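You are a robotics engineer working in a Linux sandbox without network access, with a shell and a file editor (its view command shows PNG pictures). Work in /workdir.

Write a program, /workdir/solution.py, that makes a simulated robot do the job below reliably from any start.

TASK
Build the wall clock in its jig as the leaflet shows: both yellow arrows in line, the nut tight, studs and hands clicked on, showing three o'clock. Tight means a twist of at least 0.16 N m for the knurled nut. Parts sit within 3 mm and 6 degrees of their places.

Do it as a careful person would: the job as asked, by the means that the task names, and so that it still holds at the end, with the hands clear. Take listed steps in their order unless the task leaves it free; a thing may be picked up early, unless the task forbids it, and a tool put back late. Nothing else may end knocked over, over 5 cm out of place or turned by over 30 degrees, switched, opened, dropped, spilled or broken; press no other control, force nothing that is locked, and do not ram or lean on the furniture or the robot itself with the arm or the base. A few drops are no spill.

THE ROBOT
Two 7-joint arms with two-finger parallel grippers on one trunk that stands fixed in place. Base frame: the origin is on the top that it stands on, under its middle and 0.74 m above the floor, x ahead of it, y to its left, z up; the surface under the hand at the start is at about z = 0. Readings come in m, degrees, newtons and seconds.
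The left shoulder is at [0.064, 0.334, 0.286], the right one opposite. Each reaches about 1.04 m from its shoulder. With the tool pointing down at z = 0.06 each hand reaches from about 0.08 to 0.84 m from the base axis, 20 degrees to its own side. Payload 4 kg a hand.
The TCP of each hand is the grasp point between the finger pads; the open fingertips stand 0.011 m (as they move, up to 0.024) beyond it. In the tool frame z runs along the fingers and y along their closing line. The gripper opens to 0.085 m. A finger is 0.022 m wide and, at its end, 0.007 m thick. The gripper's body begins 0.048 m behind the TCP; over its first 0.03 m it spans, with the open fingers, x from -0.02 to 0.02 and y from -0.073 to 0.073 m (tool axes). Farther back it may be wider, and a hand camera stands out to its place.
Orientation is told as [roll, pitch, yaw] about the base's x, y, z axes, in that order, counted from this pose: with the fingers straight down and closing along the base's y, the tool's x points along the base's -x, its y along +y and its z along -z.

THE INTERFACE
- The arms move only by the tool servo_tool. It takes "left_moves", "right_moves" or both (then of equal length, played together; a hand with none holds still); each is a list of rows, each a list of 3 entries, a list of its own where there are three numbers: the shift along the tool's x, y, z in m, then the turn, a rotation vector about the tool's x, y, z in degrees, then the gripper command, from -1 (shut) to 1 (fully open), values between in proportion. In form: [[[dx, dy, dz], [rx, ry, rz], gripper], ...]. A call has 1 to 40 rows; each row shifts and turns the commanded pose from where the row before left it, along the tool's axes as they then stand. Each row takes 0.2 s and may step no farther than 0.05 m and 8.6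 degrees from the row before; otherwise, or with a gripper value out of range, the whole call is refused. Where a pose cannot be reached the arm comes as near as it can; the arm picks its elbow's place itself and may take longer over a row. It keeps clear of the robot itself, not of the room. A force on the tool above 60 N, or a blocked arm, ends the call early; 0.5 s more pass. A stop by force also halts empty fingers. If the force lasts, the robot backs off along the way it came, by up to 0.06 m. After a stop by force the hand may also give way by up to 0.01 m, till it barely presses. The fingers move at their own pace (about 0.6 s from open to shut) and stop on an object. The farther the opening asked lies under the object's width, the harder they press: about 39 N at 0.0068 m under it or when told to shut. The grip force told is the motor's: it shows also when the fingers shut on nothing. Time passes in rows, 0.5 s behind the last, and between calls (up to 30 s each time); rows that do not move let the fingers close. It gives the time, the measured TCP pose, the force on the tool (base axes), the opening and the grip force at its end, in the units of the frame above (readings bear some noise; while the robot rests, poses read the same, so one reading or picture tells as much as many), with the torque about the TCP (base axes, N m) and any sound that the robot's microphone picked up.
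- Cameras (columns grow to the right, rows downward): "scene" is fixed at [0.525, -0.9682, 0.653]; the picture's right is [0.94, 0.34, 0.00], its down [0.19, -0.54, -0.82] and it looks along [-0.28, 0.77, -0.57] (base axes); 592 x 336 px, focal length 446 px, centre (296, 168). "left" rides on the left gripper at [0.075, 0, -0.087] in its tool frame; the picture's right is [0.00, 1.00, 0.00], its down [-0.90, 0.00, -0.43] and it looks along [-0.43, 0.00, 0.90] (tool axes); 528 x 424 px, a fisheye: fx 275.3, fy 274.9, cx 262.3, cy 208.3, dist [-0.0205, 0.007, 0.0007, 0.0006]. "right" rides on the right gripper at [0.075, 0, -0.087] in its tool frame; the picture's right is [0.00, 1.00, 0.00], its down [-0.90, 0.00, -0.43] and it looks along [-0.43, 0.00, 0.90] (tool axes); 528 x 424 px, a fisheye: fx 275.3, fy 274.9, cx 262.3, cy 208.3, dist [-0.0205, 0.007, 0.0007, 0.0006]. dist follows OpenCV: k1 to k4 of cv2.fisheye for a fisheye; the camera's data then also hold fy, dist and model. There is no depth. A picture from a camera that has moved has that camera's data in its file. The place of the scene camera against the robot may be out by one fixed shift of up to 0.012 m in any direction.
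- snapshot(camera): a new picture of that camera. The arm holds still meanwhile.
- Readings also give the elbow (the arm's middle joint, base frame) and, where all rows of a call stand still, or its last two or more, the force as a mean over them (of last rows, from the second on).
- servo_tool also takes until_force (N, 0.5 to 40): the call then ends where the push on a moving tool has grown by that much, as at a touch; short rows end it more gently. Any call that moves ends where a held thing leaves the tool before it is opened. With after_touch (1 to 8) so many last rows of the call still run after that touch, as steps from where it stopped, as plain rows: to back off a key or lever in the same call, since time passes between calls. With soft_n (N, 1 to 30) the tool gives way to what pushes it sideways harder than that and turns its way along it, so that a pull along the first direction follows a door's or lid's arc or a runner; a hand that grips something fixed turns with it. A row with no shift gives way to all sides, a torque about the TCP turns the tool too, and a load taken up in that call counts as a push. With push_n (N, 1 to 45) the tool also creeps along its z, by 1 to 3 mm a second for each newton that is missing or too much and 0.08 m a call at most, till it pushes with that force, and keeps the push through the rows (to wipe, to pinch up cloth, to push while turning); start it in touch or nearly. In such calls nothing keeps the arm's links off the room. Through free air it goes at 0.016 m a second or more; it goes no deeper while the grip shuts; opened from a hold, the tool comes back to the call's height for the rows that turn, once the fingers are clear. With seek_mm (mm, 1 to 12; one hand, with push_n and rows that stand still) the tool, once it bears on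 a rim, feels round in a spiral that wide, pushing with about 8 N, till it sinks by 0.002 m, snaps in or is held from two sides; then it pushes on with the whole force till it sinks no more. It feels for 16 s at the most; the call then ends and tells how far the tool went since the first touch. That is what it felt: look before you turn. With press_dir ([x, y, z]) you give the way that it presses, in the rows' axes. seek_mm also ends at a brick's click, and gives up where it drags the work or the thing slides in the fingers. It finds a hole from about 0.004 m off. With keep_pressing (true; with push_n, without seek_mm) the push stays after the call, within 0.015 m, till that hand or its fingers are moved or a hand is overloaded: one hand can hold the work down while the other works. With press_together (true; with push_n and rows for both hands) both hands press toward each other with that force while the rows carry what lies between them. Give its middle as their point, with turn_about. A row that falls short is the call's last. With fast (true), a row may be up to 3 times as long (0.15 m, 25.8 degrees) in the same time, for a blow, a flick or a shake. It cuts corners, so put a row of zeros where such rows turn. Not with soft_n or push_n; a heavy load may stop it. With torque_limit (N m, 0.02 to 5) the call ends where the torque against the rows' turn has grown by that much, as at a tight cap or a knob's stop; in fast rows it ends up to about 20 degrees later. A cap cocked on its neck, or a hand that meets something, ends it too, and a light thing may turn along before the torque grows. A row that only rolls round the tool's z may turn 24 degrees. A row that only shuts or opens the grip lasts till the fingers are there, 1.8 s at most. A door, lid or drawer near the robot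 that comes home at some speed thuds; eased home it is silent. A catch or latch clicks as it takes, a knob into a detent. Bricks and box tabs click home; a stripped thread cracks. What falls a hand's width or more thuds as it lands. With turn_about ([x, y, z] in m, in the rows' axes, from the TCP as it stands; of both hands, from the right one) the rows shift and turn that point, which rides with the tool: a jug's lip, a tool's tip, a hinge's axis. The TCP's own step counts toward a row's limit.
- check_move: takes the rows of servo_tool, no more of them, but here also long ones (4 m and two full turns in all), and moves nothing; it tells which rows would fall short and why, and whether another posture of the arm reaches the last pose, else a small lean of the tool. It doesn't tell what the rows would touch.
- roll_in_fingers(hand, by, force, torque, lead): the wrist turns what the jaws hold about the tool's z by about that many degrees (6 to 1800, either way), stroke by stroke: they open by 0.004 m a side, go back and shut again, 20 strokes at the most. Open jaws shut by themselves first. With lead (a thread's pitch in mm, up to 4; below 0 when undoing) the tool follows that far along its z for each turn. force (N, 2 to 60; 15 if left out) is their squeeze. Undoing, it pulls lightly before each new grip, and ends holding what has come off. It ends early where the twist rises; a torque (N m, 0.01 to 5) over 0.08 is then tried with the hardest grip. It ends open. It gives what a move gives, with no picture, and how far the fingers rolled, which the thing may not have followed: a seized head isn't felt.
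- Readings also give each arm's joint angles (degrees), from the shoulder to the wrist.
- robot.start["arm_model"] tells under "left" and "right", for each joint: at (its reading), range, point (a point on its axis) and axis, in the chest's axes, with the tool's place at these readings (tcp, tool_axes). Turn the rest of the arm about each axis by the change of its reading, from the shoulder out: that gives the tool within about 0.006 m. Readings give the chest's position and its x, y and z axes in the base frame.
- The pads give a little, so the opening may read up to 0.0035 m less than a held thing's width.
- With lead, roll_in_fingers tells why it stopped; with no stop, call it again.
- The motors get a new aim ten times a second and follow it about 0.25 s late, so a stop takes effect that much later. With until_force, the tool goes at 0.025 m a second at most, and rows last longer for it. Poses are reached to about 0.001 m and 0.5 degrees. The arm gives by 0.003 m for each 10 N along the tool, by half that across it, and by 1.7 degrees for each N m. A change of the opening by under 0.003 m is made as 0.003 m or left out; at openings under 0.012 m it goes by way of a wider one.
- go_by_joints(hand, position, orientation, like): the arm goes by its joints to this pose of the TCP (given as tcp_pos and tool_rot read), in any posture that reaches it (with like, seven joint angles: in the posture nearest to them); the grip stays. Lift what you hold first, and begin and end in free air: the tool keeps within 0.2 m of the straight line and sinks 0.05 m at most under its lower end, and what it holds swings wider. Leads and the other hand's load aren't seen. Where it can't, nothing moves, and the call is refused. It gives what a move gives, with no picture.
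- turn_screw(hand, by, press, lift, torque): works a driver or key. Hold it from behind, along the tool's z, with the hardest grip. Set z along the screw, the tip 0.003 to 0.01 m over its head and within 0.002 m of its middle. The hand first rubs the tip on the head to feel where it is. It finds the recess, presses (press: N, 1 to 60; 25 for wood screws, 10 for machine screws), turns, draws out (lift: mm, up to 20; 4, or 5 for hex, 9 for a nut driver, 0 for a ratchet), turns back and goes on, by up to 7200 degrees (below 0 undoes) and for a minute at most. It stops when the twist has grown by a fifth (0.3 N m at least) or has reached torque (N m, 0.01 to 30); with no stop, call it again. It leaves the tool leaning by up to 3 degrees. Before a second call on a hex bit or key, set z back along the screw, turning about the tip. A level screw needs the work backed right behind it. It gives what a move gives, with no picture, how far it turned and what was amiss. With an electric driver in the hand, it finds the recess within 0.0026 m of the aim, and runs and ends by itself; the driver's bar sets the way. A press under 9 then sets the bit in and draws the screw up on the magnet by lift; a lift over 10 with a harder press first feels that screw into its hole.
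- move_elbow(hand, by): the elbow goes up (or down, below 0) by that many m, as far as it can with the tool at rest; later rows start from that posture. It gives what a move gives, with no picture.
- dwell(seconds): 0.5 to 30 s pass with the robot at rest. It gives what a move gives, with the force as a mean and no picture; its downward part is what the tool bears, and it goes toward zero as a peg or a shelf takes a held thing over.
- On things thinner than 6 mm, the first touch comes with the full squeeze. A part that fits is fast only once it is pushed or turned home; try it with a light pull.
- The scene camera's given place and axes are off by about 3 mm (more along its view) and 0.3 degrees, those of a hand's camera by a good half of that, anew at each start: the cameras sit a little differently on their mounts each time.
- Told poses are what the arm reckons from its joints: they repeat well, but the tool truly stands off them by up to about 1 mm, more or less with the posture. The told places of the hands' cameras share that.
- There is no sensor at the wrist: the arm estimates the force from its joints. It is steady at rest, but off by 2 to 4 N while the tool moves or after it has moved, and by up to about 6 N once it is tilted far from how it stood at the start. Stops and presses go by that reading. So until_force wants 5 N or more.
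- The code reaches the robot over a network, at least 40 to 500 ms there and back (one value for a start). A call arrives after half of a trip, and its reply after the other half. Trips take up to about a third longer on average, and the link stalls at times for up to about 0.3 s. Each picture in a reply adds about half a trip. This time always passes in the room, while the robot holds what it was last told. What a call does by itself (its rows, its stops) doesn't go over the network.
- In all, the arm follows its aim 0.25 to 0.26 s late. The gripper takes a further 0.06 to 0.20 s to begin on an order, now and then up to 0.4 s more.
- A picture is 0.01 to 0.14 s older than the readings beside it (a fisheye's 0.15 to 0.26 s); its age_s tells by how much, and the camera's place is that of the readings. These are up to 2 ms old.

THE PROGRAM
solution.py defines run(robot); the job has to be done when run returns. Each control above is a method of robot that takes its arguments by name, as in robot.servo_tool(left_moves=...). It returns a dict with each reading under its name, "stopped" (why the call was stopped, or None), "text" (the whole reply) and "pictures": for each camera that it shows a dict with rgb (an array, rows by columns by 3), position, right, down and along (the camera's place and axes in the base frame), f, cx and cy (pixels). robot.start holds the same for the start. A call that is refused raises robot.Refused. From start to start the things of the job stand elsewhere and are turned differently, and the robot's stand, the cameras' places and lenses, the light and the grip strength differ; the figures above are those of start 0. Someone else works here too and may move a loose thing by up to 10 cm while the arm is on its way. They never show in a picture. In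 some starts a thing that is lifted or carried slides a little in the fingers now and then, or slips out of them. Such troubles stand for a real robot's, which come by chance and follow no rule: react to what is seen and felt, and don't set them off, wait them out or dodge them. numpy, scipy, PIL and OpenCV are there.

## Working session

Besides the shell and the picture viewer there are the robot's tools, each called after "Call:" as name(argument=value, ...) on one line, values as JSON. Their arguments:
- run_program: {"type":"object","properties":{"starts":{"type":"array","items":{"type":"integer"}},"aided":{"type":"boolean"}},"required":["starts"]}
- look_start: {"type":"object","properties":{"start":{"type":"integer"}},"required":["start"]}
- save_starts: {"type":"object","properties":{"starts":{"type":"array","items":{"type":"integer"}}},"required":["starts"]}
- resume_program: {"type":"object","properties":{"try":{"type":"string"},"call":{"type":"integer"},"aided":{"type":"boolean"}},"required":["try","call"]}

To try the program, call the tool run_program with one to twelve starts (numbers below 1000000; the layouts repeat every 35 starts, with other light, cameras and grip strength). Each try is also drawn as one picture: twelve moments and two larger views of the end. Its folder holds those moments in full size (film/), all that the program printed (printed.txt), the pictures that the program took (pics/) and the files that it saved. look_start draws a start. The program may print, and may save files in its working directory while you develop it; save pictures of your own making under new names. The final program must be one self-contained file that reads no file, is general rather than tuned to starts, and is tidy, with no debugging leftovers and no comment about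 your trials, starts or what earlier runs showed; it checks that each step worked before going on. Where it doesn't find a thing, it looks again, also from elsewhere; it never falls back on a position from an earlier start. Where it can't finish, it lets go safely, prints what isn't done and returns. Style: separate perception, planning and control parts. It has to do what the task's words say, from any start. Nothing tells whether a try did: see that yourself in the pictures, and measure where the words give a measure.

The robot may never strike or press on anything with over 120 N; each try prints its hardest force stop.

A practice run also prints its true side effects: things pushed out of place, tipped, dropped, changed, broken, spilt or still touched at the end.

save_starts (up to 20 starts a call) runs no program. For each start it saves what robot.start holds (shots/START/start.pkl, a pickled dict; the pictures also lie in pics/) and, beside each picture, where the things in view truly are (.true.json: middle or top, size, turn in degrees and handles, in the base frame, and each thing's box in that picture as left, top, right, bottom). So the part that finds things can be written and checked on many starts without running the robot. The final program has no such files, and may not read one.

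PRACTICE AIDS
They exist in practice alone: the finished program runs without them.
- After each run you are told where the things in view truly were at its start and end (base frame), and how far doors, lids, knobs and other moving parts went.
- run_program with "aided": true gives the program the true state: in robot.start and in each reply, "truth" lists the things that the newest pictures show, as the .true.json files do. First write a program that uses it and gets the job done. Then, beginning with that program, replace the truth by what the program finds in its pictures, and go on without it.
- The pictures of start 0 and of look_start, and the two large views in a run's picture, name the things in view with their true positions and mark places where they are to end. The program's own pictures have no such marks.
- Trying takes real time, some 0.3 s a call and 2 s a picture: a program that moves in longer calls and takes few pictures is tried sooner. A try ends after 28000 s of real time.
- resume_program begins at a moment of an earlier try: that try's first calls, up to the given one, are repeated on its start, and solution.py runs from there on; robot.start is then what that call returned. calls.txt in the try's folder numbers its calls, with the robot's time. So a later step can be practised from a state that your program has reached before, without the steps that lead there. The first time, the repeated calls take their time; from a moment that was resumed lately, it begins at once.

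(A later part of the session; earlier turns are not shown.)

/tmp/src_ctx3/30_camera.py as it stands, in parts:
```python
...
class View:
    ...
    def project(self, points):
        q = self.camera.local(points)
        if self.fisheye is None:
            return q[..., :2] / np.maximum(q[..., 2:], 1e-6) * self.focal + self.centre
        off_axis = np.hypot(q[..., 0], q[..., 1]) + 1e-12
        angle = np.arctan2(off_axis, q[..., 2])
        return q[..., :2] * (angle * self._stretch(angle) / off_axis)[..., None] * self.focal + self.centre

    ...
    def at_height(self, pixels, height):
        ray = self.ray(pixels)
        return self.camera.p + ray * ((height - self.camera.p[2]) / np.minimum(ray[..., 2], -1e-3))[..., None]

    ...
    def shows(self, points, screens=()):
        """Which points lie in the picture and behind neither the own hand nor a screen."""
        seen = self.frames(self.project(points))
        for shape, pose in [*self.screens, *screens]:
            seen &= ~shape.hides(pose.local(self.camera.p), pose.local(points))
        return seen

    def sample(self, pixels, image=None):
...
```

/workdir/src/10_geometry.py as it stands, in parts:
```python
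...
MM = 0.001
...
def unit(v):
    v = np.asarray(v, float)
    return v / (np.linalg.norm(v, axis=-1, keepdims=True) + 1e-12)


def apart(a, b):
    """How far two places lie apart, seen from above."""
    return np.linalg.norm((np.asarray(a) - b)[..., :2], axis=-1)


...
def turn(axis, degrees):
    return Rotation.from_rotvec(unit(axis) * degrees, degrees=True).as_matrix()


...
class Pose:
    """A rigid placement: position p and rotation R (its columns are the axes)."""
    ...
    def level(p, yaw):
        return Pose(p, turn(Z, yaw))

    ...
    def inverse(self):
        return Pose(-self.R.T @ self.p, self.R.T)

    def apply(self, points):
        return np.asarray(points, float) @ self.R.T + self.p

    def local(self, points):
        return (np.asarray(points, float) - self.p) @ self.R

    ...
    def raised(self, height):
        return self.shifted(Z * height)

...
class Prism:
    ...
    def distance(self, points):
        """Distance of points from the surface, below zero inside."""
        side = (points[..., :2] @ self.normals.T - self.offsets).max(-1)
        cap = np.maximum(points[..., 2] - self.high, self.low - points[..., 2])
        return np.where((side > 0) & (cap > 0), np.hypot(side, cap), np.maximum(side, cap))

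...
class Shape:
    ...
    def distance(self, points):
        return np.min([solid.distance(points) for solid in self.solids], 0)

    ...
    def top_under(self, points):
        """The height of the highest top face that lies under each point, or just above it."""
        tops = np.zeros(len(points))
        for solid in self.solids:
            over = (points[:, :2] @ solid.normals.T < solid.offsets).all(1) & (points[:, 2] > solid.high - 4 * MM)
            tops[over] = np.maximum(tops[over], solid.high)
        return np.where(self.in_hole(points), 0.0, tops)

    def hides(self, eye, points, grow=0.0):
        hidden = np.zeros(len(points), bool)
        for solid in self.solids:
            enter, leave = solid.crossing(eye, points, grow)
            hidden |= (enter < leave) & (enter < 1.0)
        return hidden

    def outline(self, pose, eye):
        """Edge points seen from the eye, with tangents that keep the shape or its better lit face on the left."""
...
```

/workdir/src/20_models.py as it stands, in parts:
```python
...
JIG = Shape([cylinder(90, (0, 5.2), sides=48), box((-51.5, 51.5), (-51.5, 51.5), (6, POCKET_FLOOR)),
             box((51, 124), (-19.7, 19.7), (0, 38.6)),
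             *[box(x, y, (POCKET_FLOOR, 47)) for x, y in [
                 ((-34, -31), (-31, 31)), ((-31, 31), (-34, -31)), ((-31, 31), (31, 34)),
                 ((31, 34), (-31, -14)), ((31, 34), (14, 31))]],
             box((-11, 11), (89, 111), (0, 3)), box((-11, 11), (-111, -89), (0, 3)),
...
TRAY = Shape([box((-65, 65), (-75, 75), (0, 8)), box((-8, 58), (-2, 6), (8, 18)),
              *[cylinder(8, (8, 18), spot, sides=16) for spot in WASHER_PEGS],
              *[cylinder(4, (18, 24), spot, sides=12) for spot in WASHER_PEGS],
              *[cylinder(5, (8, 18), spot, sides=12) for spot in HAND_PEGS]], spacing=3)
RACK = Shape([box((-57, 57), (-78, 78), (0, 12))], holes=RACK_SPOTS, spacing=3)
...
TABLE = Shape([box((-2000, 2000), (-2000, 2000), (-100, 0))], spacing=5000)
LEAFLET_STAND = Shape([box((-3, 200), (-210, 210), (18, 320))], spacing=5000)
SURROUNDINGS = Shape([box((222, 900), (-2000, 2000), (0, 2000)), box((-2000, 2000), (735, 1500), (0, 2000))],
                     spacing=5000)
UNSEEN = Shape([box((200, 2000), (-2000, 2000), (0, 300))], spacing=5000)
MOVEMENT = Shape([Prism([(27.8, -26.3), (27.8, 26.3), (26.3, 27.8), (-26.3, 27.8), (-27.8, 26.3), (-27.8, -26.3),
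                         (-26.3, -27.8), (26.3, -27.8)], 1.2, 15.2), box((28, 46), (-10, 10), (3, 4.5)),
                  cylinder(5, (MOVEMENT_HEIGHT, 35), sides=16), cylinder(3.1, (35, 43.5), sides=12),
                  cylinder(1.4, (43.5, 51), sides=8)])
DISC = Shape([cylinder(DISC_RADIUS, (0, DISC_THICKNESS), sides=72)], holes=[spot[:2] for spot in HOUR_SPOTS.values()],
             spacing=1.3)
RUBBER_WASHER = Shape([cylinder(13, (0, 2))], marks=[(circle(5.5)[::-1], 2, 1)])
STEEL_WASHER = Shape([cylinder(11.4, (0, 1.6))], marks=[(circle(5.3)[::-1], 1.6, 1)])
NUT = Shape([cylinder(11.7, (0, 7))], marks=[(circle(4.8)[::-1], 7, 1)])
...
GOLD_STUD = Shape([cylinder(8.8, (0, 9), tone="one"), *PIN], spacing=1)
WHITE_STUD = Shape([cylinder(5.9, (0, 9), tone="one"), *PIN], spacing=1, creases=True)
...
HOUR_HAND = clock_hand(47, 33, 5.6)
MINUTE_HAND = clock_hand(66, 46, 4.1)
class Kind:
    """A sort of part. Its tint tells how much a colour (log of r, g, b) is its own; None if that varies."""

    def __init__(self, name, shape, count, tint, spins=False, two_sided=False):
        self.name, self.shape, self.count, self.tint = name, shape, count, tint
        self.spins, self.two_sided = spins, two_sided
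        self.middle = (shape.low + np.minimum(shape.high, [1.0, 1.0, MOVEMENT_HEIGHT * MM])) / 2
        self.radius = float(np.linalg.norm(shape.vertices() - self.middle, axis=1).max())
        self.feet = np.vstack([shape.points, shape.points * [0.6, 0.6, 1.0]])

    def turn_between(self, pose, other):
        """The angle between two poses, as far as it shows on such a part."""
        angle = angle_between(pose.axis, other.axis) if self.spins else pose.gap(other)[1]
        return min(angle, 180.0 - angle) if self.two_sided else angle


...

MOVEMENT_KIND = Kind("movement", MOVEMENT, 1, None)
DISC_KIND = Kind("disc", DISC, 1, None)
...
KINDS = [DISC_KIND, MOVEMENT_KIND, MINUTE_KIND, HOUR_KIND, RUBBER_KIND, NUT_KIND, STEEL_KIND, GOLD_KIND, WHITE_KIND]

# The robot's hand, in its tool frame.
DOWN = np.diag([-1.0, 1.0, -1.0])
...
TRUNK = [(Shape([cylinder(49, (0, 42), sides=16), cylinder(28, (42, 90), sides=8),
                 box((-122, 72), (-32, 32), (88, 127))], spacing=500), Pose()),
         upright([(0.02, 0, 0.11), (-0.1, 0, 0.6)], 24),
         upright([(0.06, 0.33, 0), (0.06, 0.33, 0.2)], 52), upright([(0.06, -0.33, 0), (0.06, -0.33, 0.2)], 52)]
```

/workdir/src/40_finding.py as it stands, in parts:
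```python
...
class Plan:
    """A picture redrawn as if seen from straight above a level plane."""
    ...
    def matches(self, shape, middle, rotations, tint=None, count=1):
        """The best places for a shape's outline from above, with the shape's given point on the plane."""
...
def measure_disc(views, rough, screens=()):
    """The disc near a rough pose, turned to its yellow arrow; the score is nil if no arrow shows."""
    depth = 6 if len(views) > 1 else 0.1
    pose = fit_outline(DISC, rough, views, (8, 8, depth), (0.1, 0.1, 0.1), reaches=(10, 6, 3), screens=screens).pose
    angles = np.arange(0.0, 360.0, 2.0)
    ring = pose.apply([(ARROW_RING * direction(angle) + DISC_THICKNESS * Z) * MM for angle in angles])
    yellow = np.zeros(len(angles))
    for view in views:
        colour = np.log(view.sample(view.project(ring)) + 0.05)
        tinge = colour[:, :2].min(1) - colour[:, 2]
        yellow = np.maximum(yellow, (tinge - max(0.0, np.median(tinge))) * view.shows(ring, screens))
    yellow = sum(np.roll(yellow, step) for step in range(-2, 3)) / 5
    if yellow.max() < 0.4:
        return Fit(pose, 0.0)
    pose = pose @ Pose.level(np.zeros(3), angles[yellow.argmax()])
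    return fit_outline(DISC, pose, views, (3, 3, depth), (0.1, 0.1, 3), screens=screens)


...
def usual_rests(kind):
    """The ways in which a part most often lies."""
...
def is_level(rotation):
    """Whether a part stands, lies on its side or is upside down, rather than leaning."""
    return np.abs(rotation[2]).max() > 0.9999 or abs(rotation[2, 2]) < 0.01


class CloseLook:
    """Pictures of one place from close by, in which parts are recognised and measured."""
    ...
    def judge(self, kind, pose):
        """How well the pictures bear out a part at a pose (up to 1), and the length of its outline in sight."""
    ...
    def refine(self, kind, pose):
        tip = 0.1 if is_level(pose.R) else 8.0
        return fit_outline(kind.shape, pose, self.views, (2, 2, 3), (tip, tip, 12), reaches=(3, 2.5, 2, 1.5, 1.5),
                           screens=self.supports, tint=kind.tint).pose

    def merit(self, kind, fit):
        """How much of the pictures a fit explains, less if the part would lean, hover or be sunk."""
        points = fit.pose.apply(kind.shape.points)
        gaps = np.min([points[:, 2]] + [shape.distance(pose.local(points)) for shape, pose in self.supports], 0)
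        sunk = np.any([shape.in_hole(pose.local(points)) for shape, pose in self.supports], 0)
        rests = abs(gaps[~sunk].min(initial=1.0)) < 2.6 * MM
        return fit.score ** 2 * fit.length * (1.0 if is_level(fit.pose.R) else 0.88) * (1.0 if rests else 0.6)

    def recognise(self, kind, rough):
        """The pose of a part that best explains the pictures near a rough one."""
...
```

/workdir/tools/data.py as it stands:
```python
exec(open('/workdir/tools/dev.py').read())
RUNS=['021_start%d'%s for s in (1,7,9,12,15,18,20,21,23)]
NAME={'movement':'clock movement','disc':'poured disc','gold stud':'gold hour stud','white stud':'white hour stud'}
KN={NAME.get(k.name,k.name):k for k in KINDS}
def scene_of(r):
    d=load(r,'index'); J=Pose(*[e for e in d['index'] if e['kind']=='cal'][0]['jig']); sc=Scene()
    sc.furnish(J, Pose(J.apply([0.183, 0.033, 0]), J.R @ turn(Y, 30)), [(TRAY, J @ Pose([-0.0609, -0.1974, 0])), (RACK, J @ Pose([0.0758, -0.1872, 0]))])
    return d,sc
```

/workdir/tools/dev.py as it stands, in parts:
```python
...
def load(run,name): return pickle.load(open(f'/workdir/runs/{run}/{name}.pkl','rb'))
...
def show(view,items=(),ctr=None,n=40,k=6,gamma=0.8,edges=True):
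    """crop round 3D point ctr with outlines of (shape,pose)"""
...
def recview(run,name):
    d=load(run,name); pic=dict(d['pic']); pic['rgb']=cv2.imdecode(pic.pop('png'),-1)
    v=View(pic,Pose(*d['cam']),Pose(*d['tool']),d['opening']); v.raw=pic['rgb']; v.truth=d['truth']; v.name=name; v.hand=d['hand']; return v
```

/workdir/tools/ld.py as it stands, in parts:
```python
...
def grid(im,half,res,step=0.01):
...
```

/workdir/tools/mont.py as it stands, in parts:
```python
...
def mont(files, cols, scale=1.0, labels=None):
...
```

View /workdir/v/a.png

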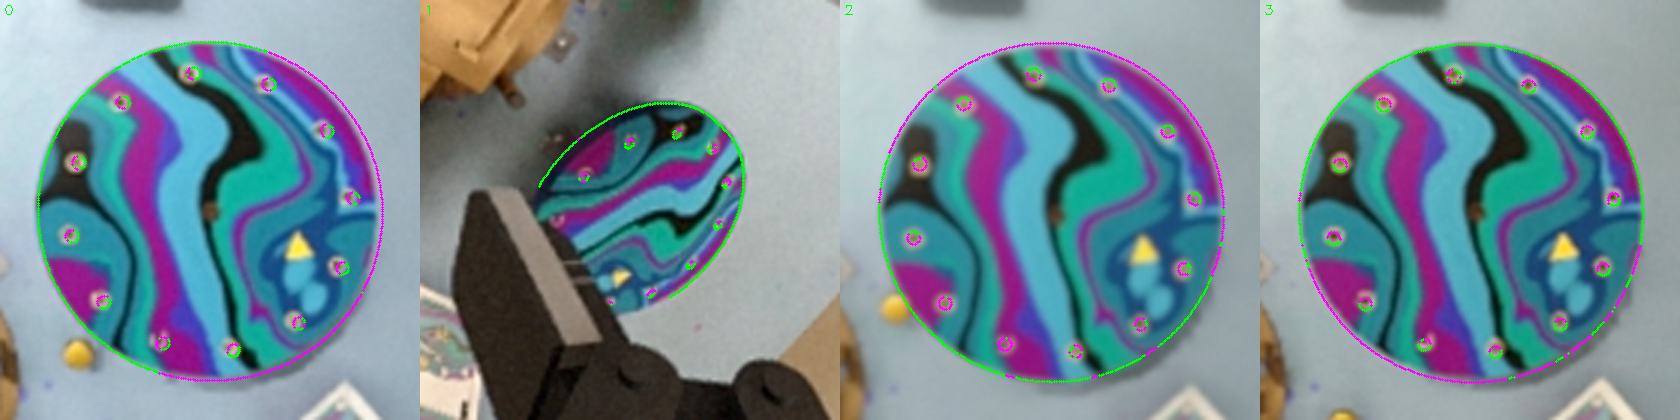

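```bash
cd /workdir; sed -i 's/if yellow.max() < 0.4:/if yellow.max() < 0.22:/' src/40_finding.py
cat > src/50_scene.py <<'E'


# ======================================================================================
# Perception: what is known of the scene
# ======================================================================================

class Part:
    """A part with its pose. Trust is how well pictures bore it out; it sinks as tries on it fail."""

    def __init__(self, kind, pose, trust=1.0, measured=True):
        self.kind, self.pose, self.trust, self.measured = kind, pose, trust, measured

    @property
    def body(self):
        return self.kind.shape, self.pose

    @property
    def middle(self):
        return self.pose.apply(self.kind.middle)

    def covers(self, point, eye):
        """Whether the part lies on the line of sight through a point."""
        beyond = point + unit(point - eye) * 0.03
        return self.kind.shape.hides(self.pose.local(eye), self.pose.local([beyond]), 1.0 * MM)[0]


class Scene:
    """The fixtures, the parts that lie about, and the parts that are built in."""

    def __init__(self):
        self.jig = None
        self.room = [(TABLE, Pose()), (UNSEEN, Pose()), *TRUNK]
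        self.fixtures = []
        self.loose = []
        self.built = []

    def furnish(self, jig, leaflet):
        self.jig = jig
        self.room = [(TABLE, Pose()), (LEAFLET_STAND, leaflet), (SURROUNDINGS, Pose(leaflet.p, jig.R)), *TRUNK]
        self.fixtures = [(JIG, jig)]

    def lying(self, kind):
        """The loose parts of a kind, the most trusted first."""
        return sorted((part for part in self.loose if part.kind is kind), key=lambda part: -part.trust)

    def wanted(self, kind):
        """How many parts of a kind are still to be built in."""
        return kind.count - sum(part.kind is kind for part in self.built)

    def supports(self):
        """What small parts may lie on or be hidden by."""
        return self.fixtures + [part.body for part in self.built + self.lying(DISC_KIND)]

    def screens(self):
        return self.room[1:] + self.supports()

    def bodies(self, but=None):
        return self.room + self.fixtures + [part.body for part in self.built + self.loose if part is not but]

    def ground(self, points):
        """The height of what lies under each point."""
        return np.max([shape.top_under(pose.local(points)) + pose.p[2] * (shape.top_under(pose.local(points)) > 0)
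                       for shape, pose in self.supports()], 0)

    def settled(self, kind, pose):
        """A measured pose, lowered or raised onto what the part nearly rests on."""
        feet = pose.apply(kind.feet)
        gap = (feet[:, 2] - self.ground(feet)).min()
        return pose.raised(-gap) if abs(gap) < 2.6 * MM else pose

    def move_clock(self, part, pose):
        """Notes that a built-in part stands at another pose, and all others with it."""
        motion = pose @ part.pose.inverse()
        for other in self.built:
            other.pose = motion @ other.pose

    def take_stock(self, views, place, radius):
        """Brings the list of loose parts round a place into line with close pictures of it."""
        look, eye = CloseLook(views, self.supports()), views[0].camera.p
        plan = Plan(views[0], place, radius + 0.045, self.room[1:])

        def within(point, slack=0.0):
            return apart(point, place) < radius + slack and all(view.shows(point[None], self.supports())[0]
                                                                for view in views)

        def clash(part, others):
            return any(part.covers(other.middle, eye) or other.covers(part.middle, eye) for other in others)

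        stale = [part for part in self.loose if part.kind is not DISC_KIND and within(part.middle + Z * 3 * MM)]
        self.loose = [part for part in self.loose if part not in stale]
        taken = [part for part in self.loose + self.built if part.kind not in (DISC_KIND, MOVEMENT_KIND)]
        taken += self.lying(MOVEMENT_KIND)
        found = []
        for kind in filter(self.wanted, SMALL_KINDS):
            fits = [look.judge(kind, look.refine(kind, part.pose)) for part in stale if part.kind is kind]
            for match in plan.matches(kind.shape, kind.middle, usual_rests(kind), kind.tint, 8):
                middle = match.pose.apply(kind.middle)
                plain = [part for _, part in found if part.trust > 0.6 and part.kind.radius > 1.3 * kind.radius]
                if (match.score > 0.27 and within(middle, 0.008)
                        and not any(part.covers(middle, eye) for part in taken + plain)):
                    fits.append(look.recognise(kind, match.pose))
            found += [(look.merit(kind, fit), Part(kind, self.settled(kind, fit.pose), fit.score))
                      for fit in fits if fit.score > kind.least_score]
        for _, part in sorted(found, key=lambda entry: -entry[0]):
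            if not clash(part, taken):
                taken.append(part)
                self.loose.append(part)


class Survey:
    """Pictures from high up of the table round a place, and the spots in them that may hold a part."""

    SHARP = 1.75 * MM

    def __init__(self, scene, centre, radius):
        self.scene, self.centre, self.radius = scene, centre, radius
        self.views, self.aims, self.checked = [], [], []
        self._matches = functools.lru_cache(maxsize=None)(self._match)
        self._plans = functools.lru_cache(maxsize=None)(self._redraw)

    def next_aim(self):
        """Where to point the camera next; None once all has been seen."""
        ticks = np.arange(-self.radius, self.radius, 0.03)
        cells = np.stack(np.meshgrid(self.centre[0] + ticks, self.centre[1] + ticks, [0.012]), -1).reshape(-1, 3)
        cells = cells[(apart(cells, self.centre) < self.radius) & (cells[:, 0] > -0.05)]
        for shape, pose in self.scene.room[1:] + self.scene.supports():
            for height in (0.006, 0.045):
                cells = cells[shape.distance(pose.local(cells + Z * height)) > 4 * MM]
        for aim in self.aims:
            cells = cells[apart(cells, aim) > 0.07]
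        for view in self.views:
            near = np.linalg.norm(cells - view.camera.p, axis=1) < self.SHARP * view.focal[0]
            cells = cells[~(view.shows(cells, self.scene.screens()) & near)]
        if not len(cells):
            return None
        worth = np.exp(-(apart(cells, self.centre) / (0.6 * self.radius)) ** 2)
        gain = np.exp(-(apart(cells[:, None], cells) / 0.13) ** 2) @ worth
        self.aims.append(cells[gain.argmax()] * [1.0, 1.0, 0.0])
        return self.aims[-1]

    def _redraw(self, view):
        plans = [Plan(view, view.at_height(view.centre - [0, 60], 0.012), 0.33, self.scene.screens())]
        if self.scene.built:
            top = self.scene.ground(self.scene.jig.apply([[0.04, 0.0, 0.075]]))[0]
            plans.append(Plan(view, self.scene.jig.p + Z * (top + 0.006), 0.1, self.scene.room[1:]))
        return plans

    def _match(self, view, kind):
        return [match for plan in self._plans(view)
                for match in plan.matches(kind.shape, kind.middle, usual_rests(kind), kind.tint, 4 + 2 * kind.count)]

    def best_sighting(self, kind):
        """The most promising place for a part that hasn't had a close look yet, with its score."""
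        known = [part for part in self.scene.loose + self.scene.built if part.kind in SMALL_KINDS]
        sightings = [(match.score, match.pose.apply(kind.middle), view)
                     for view in self.views for match in self._matches(view, kind)]
        for score, place, view in sorted(sightings, key=lambda sighting: -sighting[0]):
            if (apart(place, self.centre) < self.radius and all(apart(place, spot) > 0.025 for spot in self.checked)
                    and not any(part.covers(place, view.camera.p) for part in known)):
                return score, place
        return 0.0, None
E
python3 - <<'E'
p='/workdir/src/20_models.py'; s=open(p).read()
s=s.replace('''    """A sort of part. Its tint tells how much a colour (log of r, g, b) is its own; None if that varies."""

    def __init__(self, name, shape, count, tint, spins=False, two_sided=False):
        self.name, self.shape, self.count, self.tint = name, shape, count, tint
''','''    """A sort of part. Its tint tells how much a colour (log of r, g, b) is its own; None if that varies."""

    def __init__(self, name, shape, count, tint, least_score, spins=False, two_sided=False):
        self.name, self.shape, self.count, self.tint, self.least_score = name, shape, count, tint, least_score
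''')
a=s.index('MOVEMENT_KIND = Kind'); b=s.index("# The robot's hand, in its tool frame.")
s=s[:a]+'''MOVEMENT_KIND = Kind("movement", MOVEMENT, 1, None, 0.42)
DISC_KIND = Kind("disc", DISC, 1, None, 0.55)
RUBBER_KIND = Kind("rubber washer", RUBBER_WASHER, 1, redness, 0.48, spins=True, two_sided=True)
STEEL_KIND = Kind("steel washer", STEEL_WASHER, 1, None, 0.52, spins=True, two_sided=True)
NUT_KIND = Kind("knurled nut", NUT, 1, yellowness, 0.38, spins=True, two_sided=True)
GOLD_KIND = Kind("gold stud", GOLD_STUD, 4, yellowness, 0.45, spins=True)
WHITE_KIND = Kind("white stud", WHITE_STUD, 8, whiteness, 0.38, spins=True)
HOUR_KIND = Kind("hour hand", HOUR_HAND, 1, whiteness, 0.48)
MINUTE_KIND = Kind("minute hand", MINUTE_HAND, 1, whiteness, 0.5)
SMALL_KINDS = [MOVEMENT_KIND, MINUTE_KIND, HOUR_KIND, RUBBER_KIND, NUT_KIND, STEEL_KIND, GOLD_KIND, WHITE_KIND]

'''+s[b:]
open(p,'w').write(s)
p='/workdir/src/40_finding.py'; s=open(p).read()
s=s.replace('''        return fit.score ** 2 * fit.length * (1.0 if is_level(fit.pose.R) else 0.88) * (1.0 if rests else 0.6)''','''        return (fit.score ** 2 * fit.length * (1.0 if is_level(fit.pose.R) else 0.88) * (1.0 if rests else 0.6)
                * (0.4 if kind is STEEL_KIND else 1.0))''')
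s=s.replace('''"""How much of the pictures a fit explains, less if the part would lean, hover or be sunk."""''','''"""How much of the pictures a fit explains; less if the part would lean or hover, or any ring would do."""''')
open(p,'w').write(s)
p='/workdir/tools/data.py'; s=open(p).read()
s=s.replace("for k in KINDS}","for k in SMALL_KINDS+[DISC_KIND]}")
s=s.replace("J.R @ turn(Y, 30)), [(TRAY, J @ Pose([-0.0609, -0.1974, 0])), (RACK, J @ Pose([0.0758, -0.1872, 0]))])","J.R @ turn(Y, 30))); sc.fixtures+=[(TRAY, J @ Pose([-0.0609, -0.1974, 0])), (RACK, J @ Pose([0.0758, -0.1872, 0]))]; sc.loose.append(Part(DISC_KIND,J@Pose.level([.06,.215,.05],25)))")
open(p,'w').write(s)
E
cat > /tmp/t10.py <<'E'
exec(open('/workdir/tools/data.py').read())
out={}
for r in RUNS[int(sys.argv[1])::2]:
    d,sc=scene_of(r); t=time.time(); n=0; hist=[]
    for e in d['index']:
        if e['kind']!='close' or e['thing']['name']=='poured disc': continue
        vs=[recview(r,x) for x in e['views']]; c=np.array(e['thing']['centre'])*[1,1,0]+Z*.012
        before=list(sc.loose); sc.take_stock(vs,c,0.05); n+=1
        hist+=[(p.kind.name,p.pose.p,p.pose.R,p.trust,e['views']) for p in sc.loose if p not in before]
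    out[r]=([(p.kind.name,p.pose.p,p.pose.R,p.trust) for p in sc.loose],hist,(time.time()-t)/n)
pickle.dump(out,open('/tmp/t10_%s.pkl'%sys.argv[1],'wb'))
E
cat > /tmp/t11.py <<'E'
exec(open('/workdir/tools/data.py').read())
out={**pickle.load(open('/tmp/t10_0.pkl','rb')),**pickle.load(open('/tmp/t10_1.pkl','rb'))}; KK={k.name:k for k in KN.values()}; ims=[];lab=[]
for r in RUNS:
    d,sc=scene_of(r); parts,hist,t=out[r]; o=[]
    def truth(name,p,R):
        k=KK[name]; c=Pose(p,R).apply((k.shape.low+k.shape.high)/2)
        return [th for th in d['known'] if KN[th['name']] is k and np.linalg.norm(c-th['centre'])<0.006]
    got=[truth(*x[:3])[0] for x in parts if truth(*x[:3])]
    for name,p,R,tr,vs in hist:
        th=truth(name,p,R)
        if not th or abs(th[0]['tilt']-Pose(p,R).tilt)>12:
            ims.append(show(recview(r,vs[0]),[(KK[name].shape,Pose(p,R),KK[name].tint)],p,n=28,k=3)); lab.append('%s %s %.2f %d'%(r[9:],name[:5],tr,Pose(p,R).tilt)+('!' if th else ''))
    print(r[9:],'%.1fs'%t,'missed',[(th['name'],th['tilt']) for th in d['known'] if th not in got],{k.name[:5]:len([x for x in parts if x[0]==k.name]) for k in SMALL_KINDS})
cv2.imwrite('v/a.png',mont(ims,10,1,lab))
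E
export OMP_NUM_THREADS=1; (python3 /tmp/t10.py 0 & python3 /tmp/t10.py 1; wait); python3 /tmp/t11.py
```

```text
Still running in the background as job /tmp/bash_jobs.1000/4c6562226b68 (pid 4862).
```

View /workdir/v/a.png

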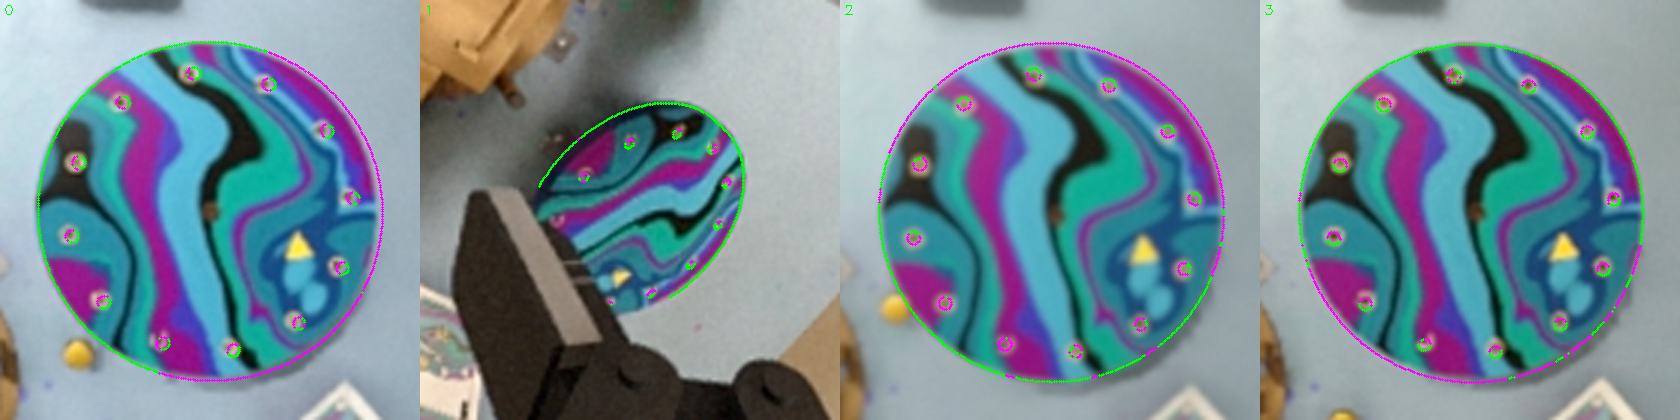

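```bash
cat /tmp/bash_jobs.1000/4c6562226b68/stdout /tmp/bash_jobs.1000/4c6562226b68/stderr
```

```text
1 14.0s missed [('rubber washer', 0), ('steel washer', 0)] {'movem': 1, 'minut': 1, 'hour ': 1, 'rubbe': 0, 'knurl': 1, 'steel': 0, 'gold ': 5, 'white': 14}
7 17.4s missed [('rubber washer', 0), ('steel washer', 0)] {'movem': 1, 'minut': 1, 'hour ': 2, 'rubbe': 0, 'knurl': 2, 'steel': 0, 'gold ': 6, 'white': 7}
9 14.3s missed [('rubber washer', 0), ('steel washer', 0)] {'movem': 2, 'minut': 1, 'hour ': 1, 'rubbe': 0, 'knurl': 1, 'steel': 1, 'gold ': 6, 'white': 13}
12 19.6s missed [('rubber washer', 0), ('steel washer', 0)] {'movem': 1, 'minut': 1, 'hour ': 1, 'rubbe': 0, 'knurl': 1, 'steel': 0, 'gold ': 6, 'white': 12}
15 13.5s missed [('rubber washer', 0), ('steel washer', 0)] {'movem': 1, 'minut': 2, 'hour ': 1, 'rubbe': 0, 'knurl': 1, 'steel': 1, 'gold ': 3, 'white': 9}
18 13.4s missed [('clock movement', 0), ('rubber washer', 0), ('steel washer', 0)] {'movem': 1, 'minut': 1, 'hour ': 1, 'rubbe': 0, 'knurl': 2, 'steel': 0, 'gold ': 7, 'white': 12}
20 11.4s missed [('rubber washer', 0), ('steel washer', 0)] {'movem': 1, 'minut': 5, 'hour ': 2, 'rubbe': 0, 'knurl': 2, 'steel': 1, 'gold ': 5, 'white': 9}
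21 13.9s missed [('rubber washer', 0), ('steel washer', 0), ('white hour stud', 90)] {'movem': 1, 'minut': 1, 'hour ': 2, 'rubbe': 0, 'knurl': 1, 'steel': 0, 'gold ': 8, 'white': 12}
23 13.7s missed [('rubber washer', 0), ('steel washer', 0)] {'movem': 1, 'minut': 1, 'hour ': 2, 'rubbe': 0, 'knurl': 1, 'steel': 1, 'gold ': 8, 'white': 9}
```

View /workdir/v/a.png

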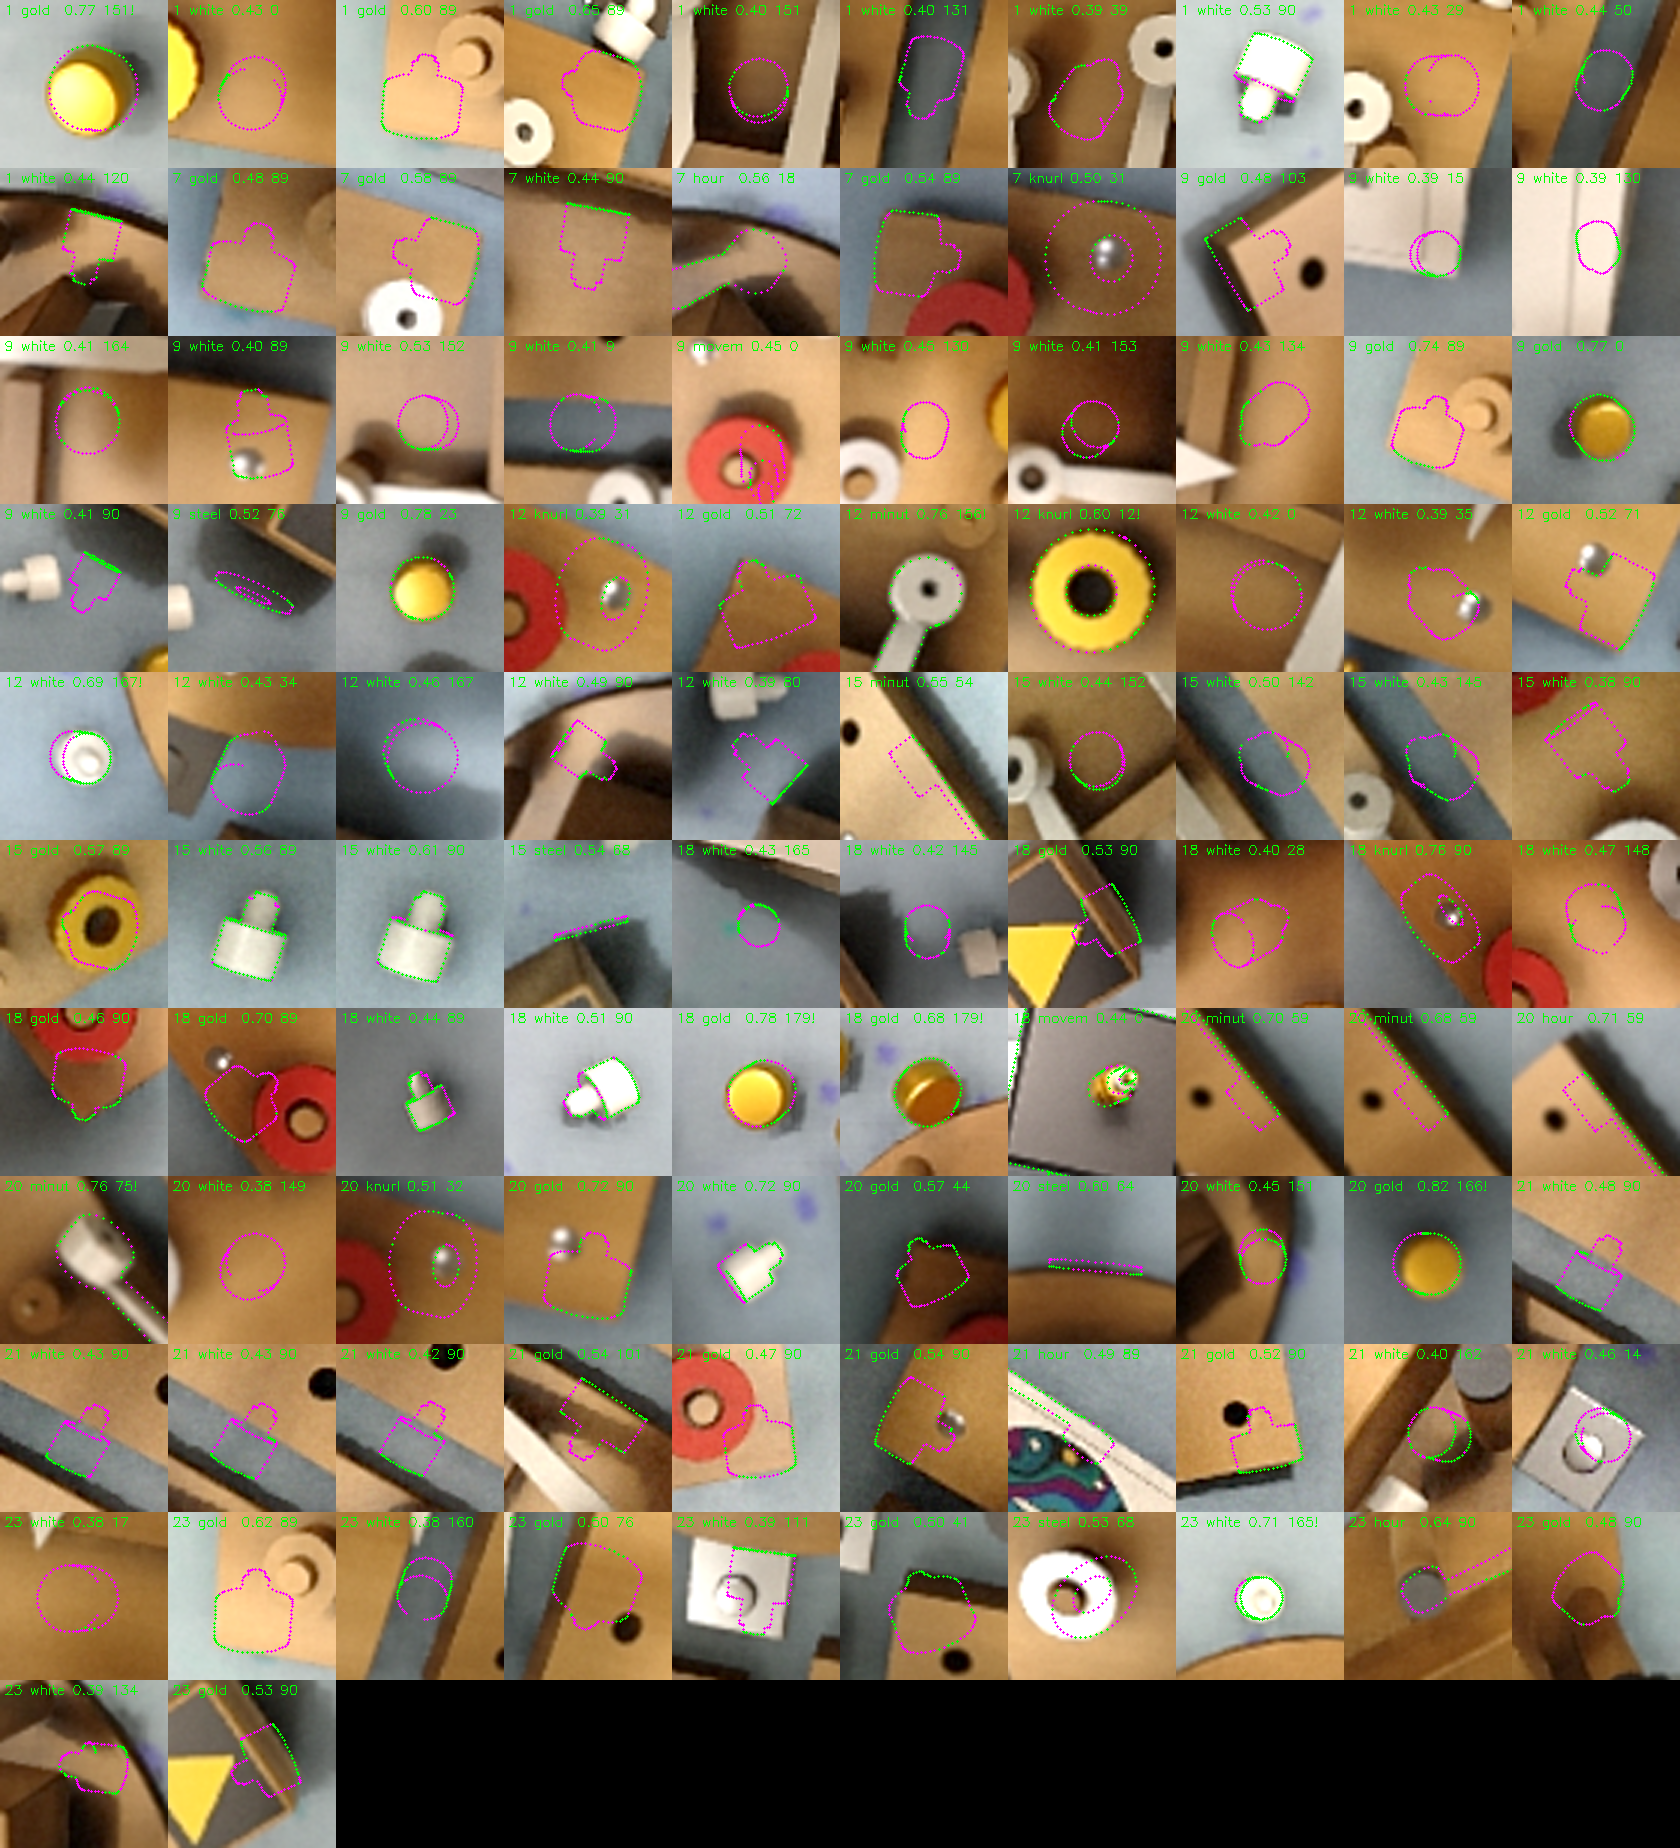

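```bash
cd /workdir; cat > /tmp/t12.py <<'E'
exec(open('/workdir/tools/data.py').read())
import matplotlib; matplotlib.use('Agg'); import matplotlib.pyplot as plt
out={**pickle.load(open('/tmp/t10_0.pkl','rb')),**pickle.load(open('/tmp/t10_1.pkl','rb'))}; KK={k.name:k for k in KN.values()}
old=pickle.load(open('/tmp/t5_0.pkl','rb'))+pickle.load(open('/tmp/t5_1.pkl','rb'))
def feats(v,k,P):
    pts,tan=k.shape.outline(P,v.camera.p); ok=v.shows(pts); px=v.project(pts); al=unit(v.project(pts+tan*1e-5)-px); n=al[:,::-1]*[1,-1]
    i=np.log(v.sample(px+2.2*n)+.05)[ok]; o=np.log(v.sample(px-3*n)+.05)[ok]; ref=np.median(np.log(v.rgb[20:280,60:470]+.05).reshape(-1,3),0)
    return i,o,ref
T={};F={}
for r,th,name,res,vs in old:
    if name in res:
        for n in vs: T.setdefault(name,[]).append(feats(recview(r,n),KK[name],Pose(*res[name][3:])))
for r in RUNS:
    d,sc=scene_of(r)
    for name,p,R,tr,vs in out[r][1]:
        k=KK[name]; c=Pose(p,R).apply((k.shape.low+k.shape.high)/2)
        if not [th for th in d['known'] if KN[th['name']] is k and np.linalg.norm(c-th['centre'])<0.008]:
            f=feats(recview(r,vs[0]),k,Pose(p,R))
            if len(f[0]): F.setdefault(name,[]).append(f)
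fig,ax=plt.subplots(2,6,figsize=(20,8))
for j,names in enumerate((['white stud'],['hour hand','minute hand'],['gold stud','knurled nut'],['rubber washer'],['steel washer'],['movement'])):
    for D,col in((T,'g'),(F,'r')):
        L=[x for n in names for x in D.get(n,[]) if len(x[0])]
        if not L: continue
        i=np.array([np.median(x[0],0) for x in L]); o=np.array([np.median(x[1],0) for x in L]); ref=np.array([x[2] for x in L])
        ax[0,j].scatter(i[:,0]-i[:,1],i[:,1]-i[:,2],c=col,s=10); ax[1,j].scatter(i.min(1)-o.min(1) if j!=2 else (i-o)[:,1]-(i-o)[:,2],i.min(1)-ref.min(1),c=col,s=10)
    ax[0,j].set_title(names[0]+' r-g vs g-b'); ax[1,j].set_title('in-out vs in-ref'); ax[0,j].grid(); ax[1,j].grid()
plt.tight_layout(); plt.savefig('v/a.png',dpi=80)
E
OMP_NUM_THREADS=1 python3 /tmp/t12.py 2>&1 | tail -5
```

```text
Traceback (most recent call last):
  File "/tmp/t12.py", line 2, in <module>
    import matplotlib; matplotlib.use('Agg'); import matplotlib.pyplot as plt
    ^^^^^^^^^^^^^^^^^
ModuleNotFoundError: No module named 'matplotlib'
```

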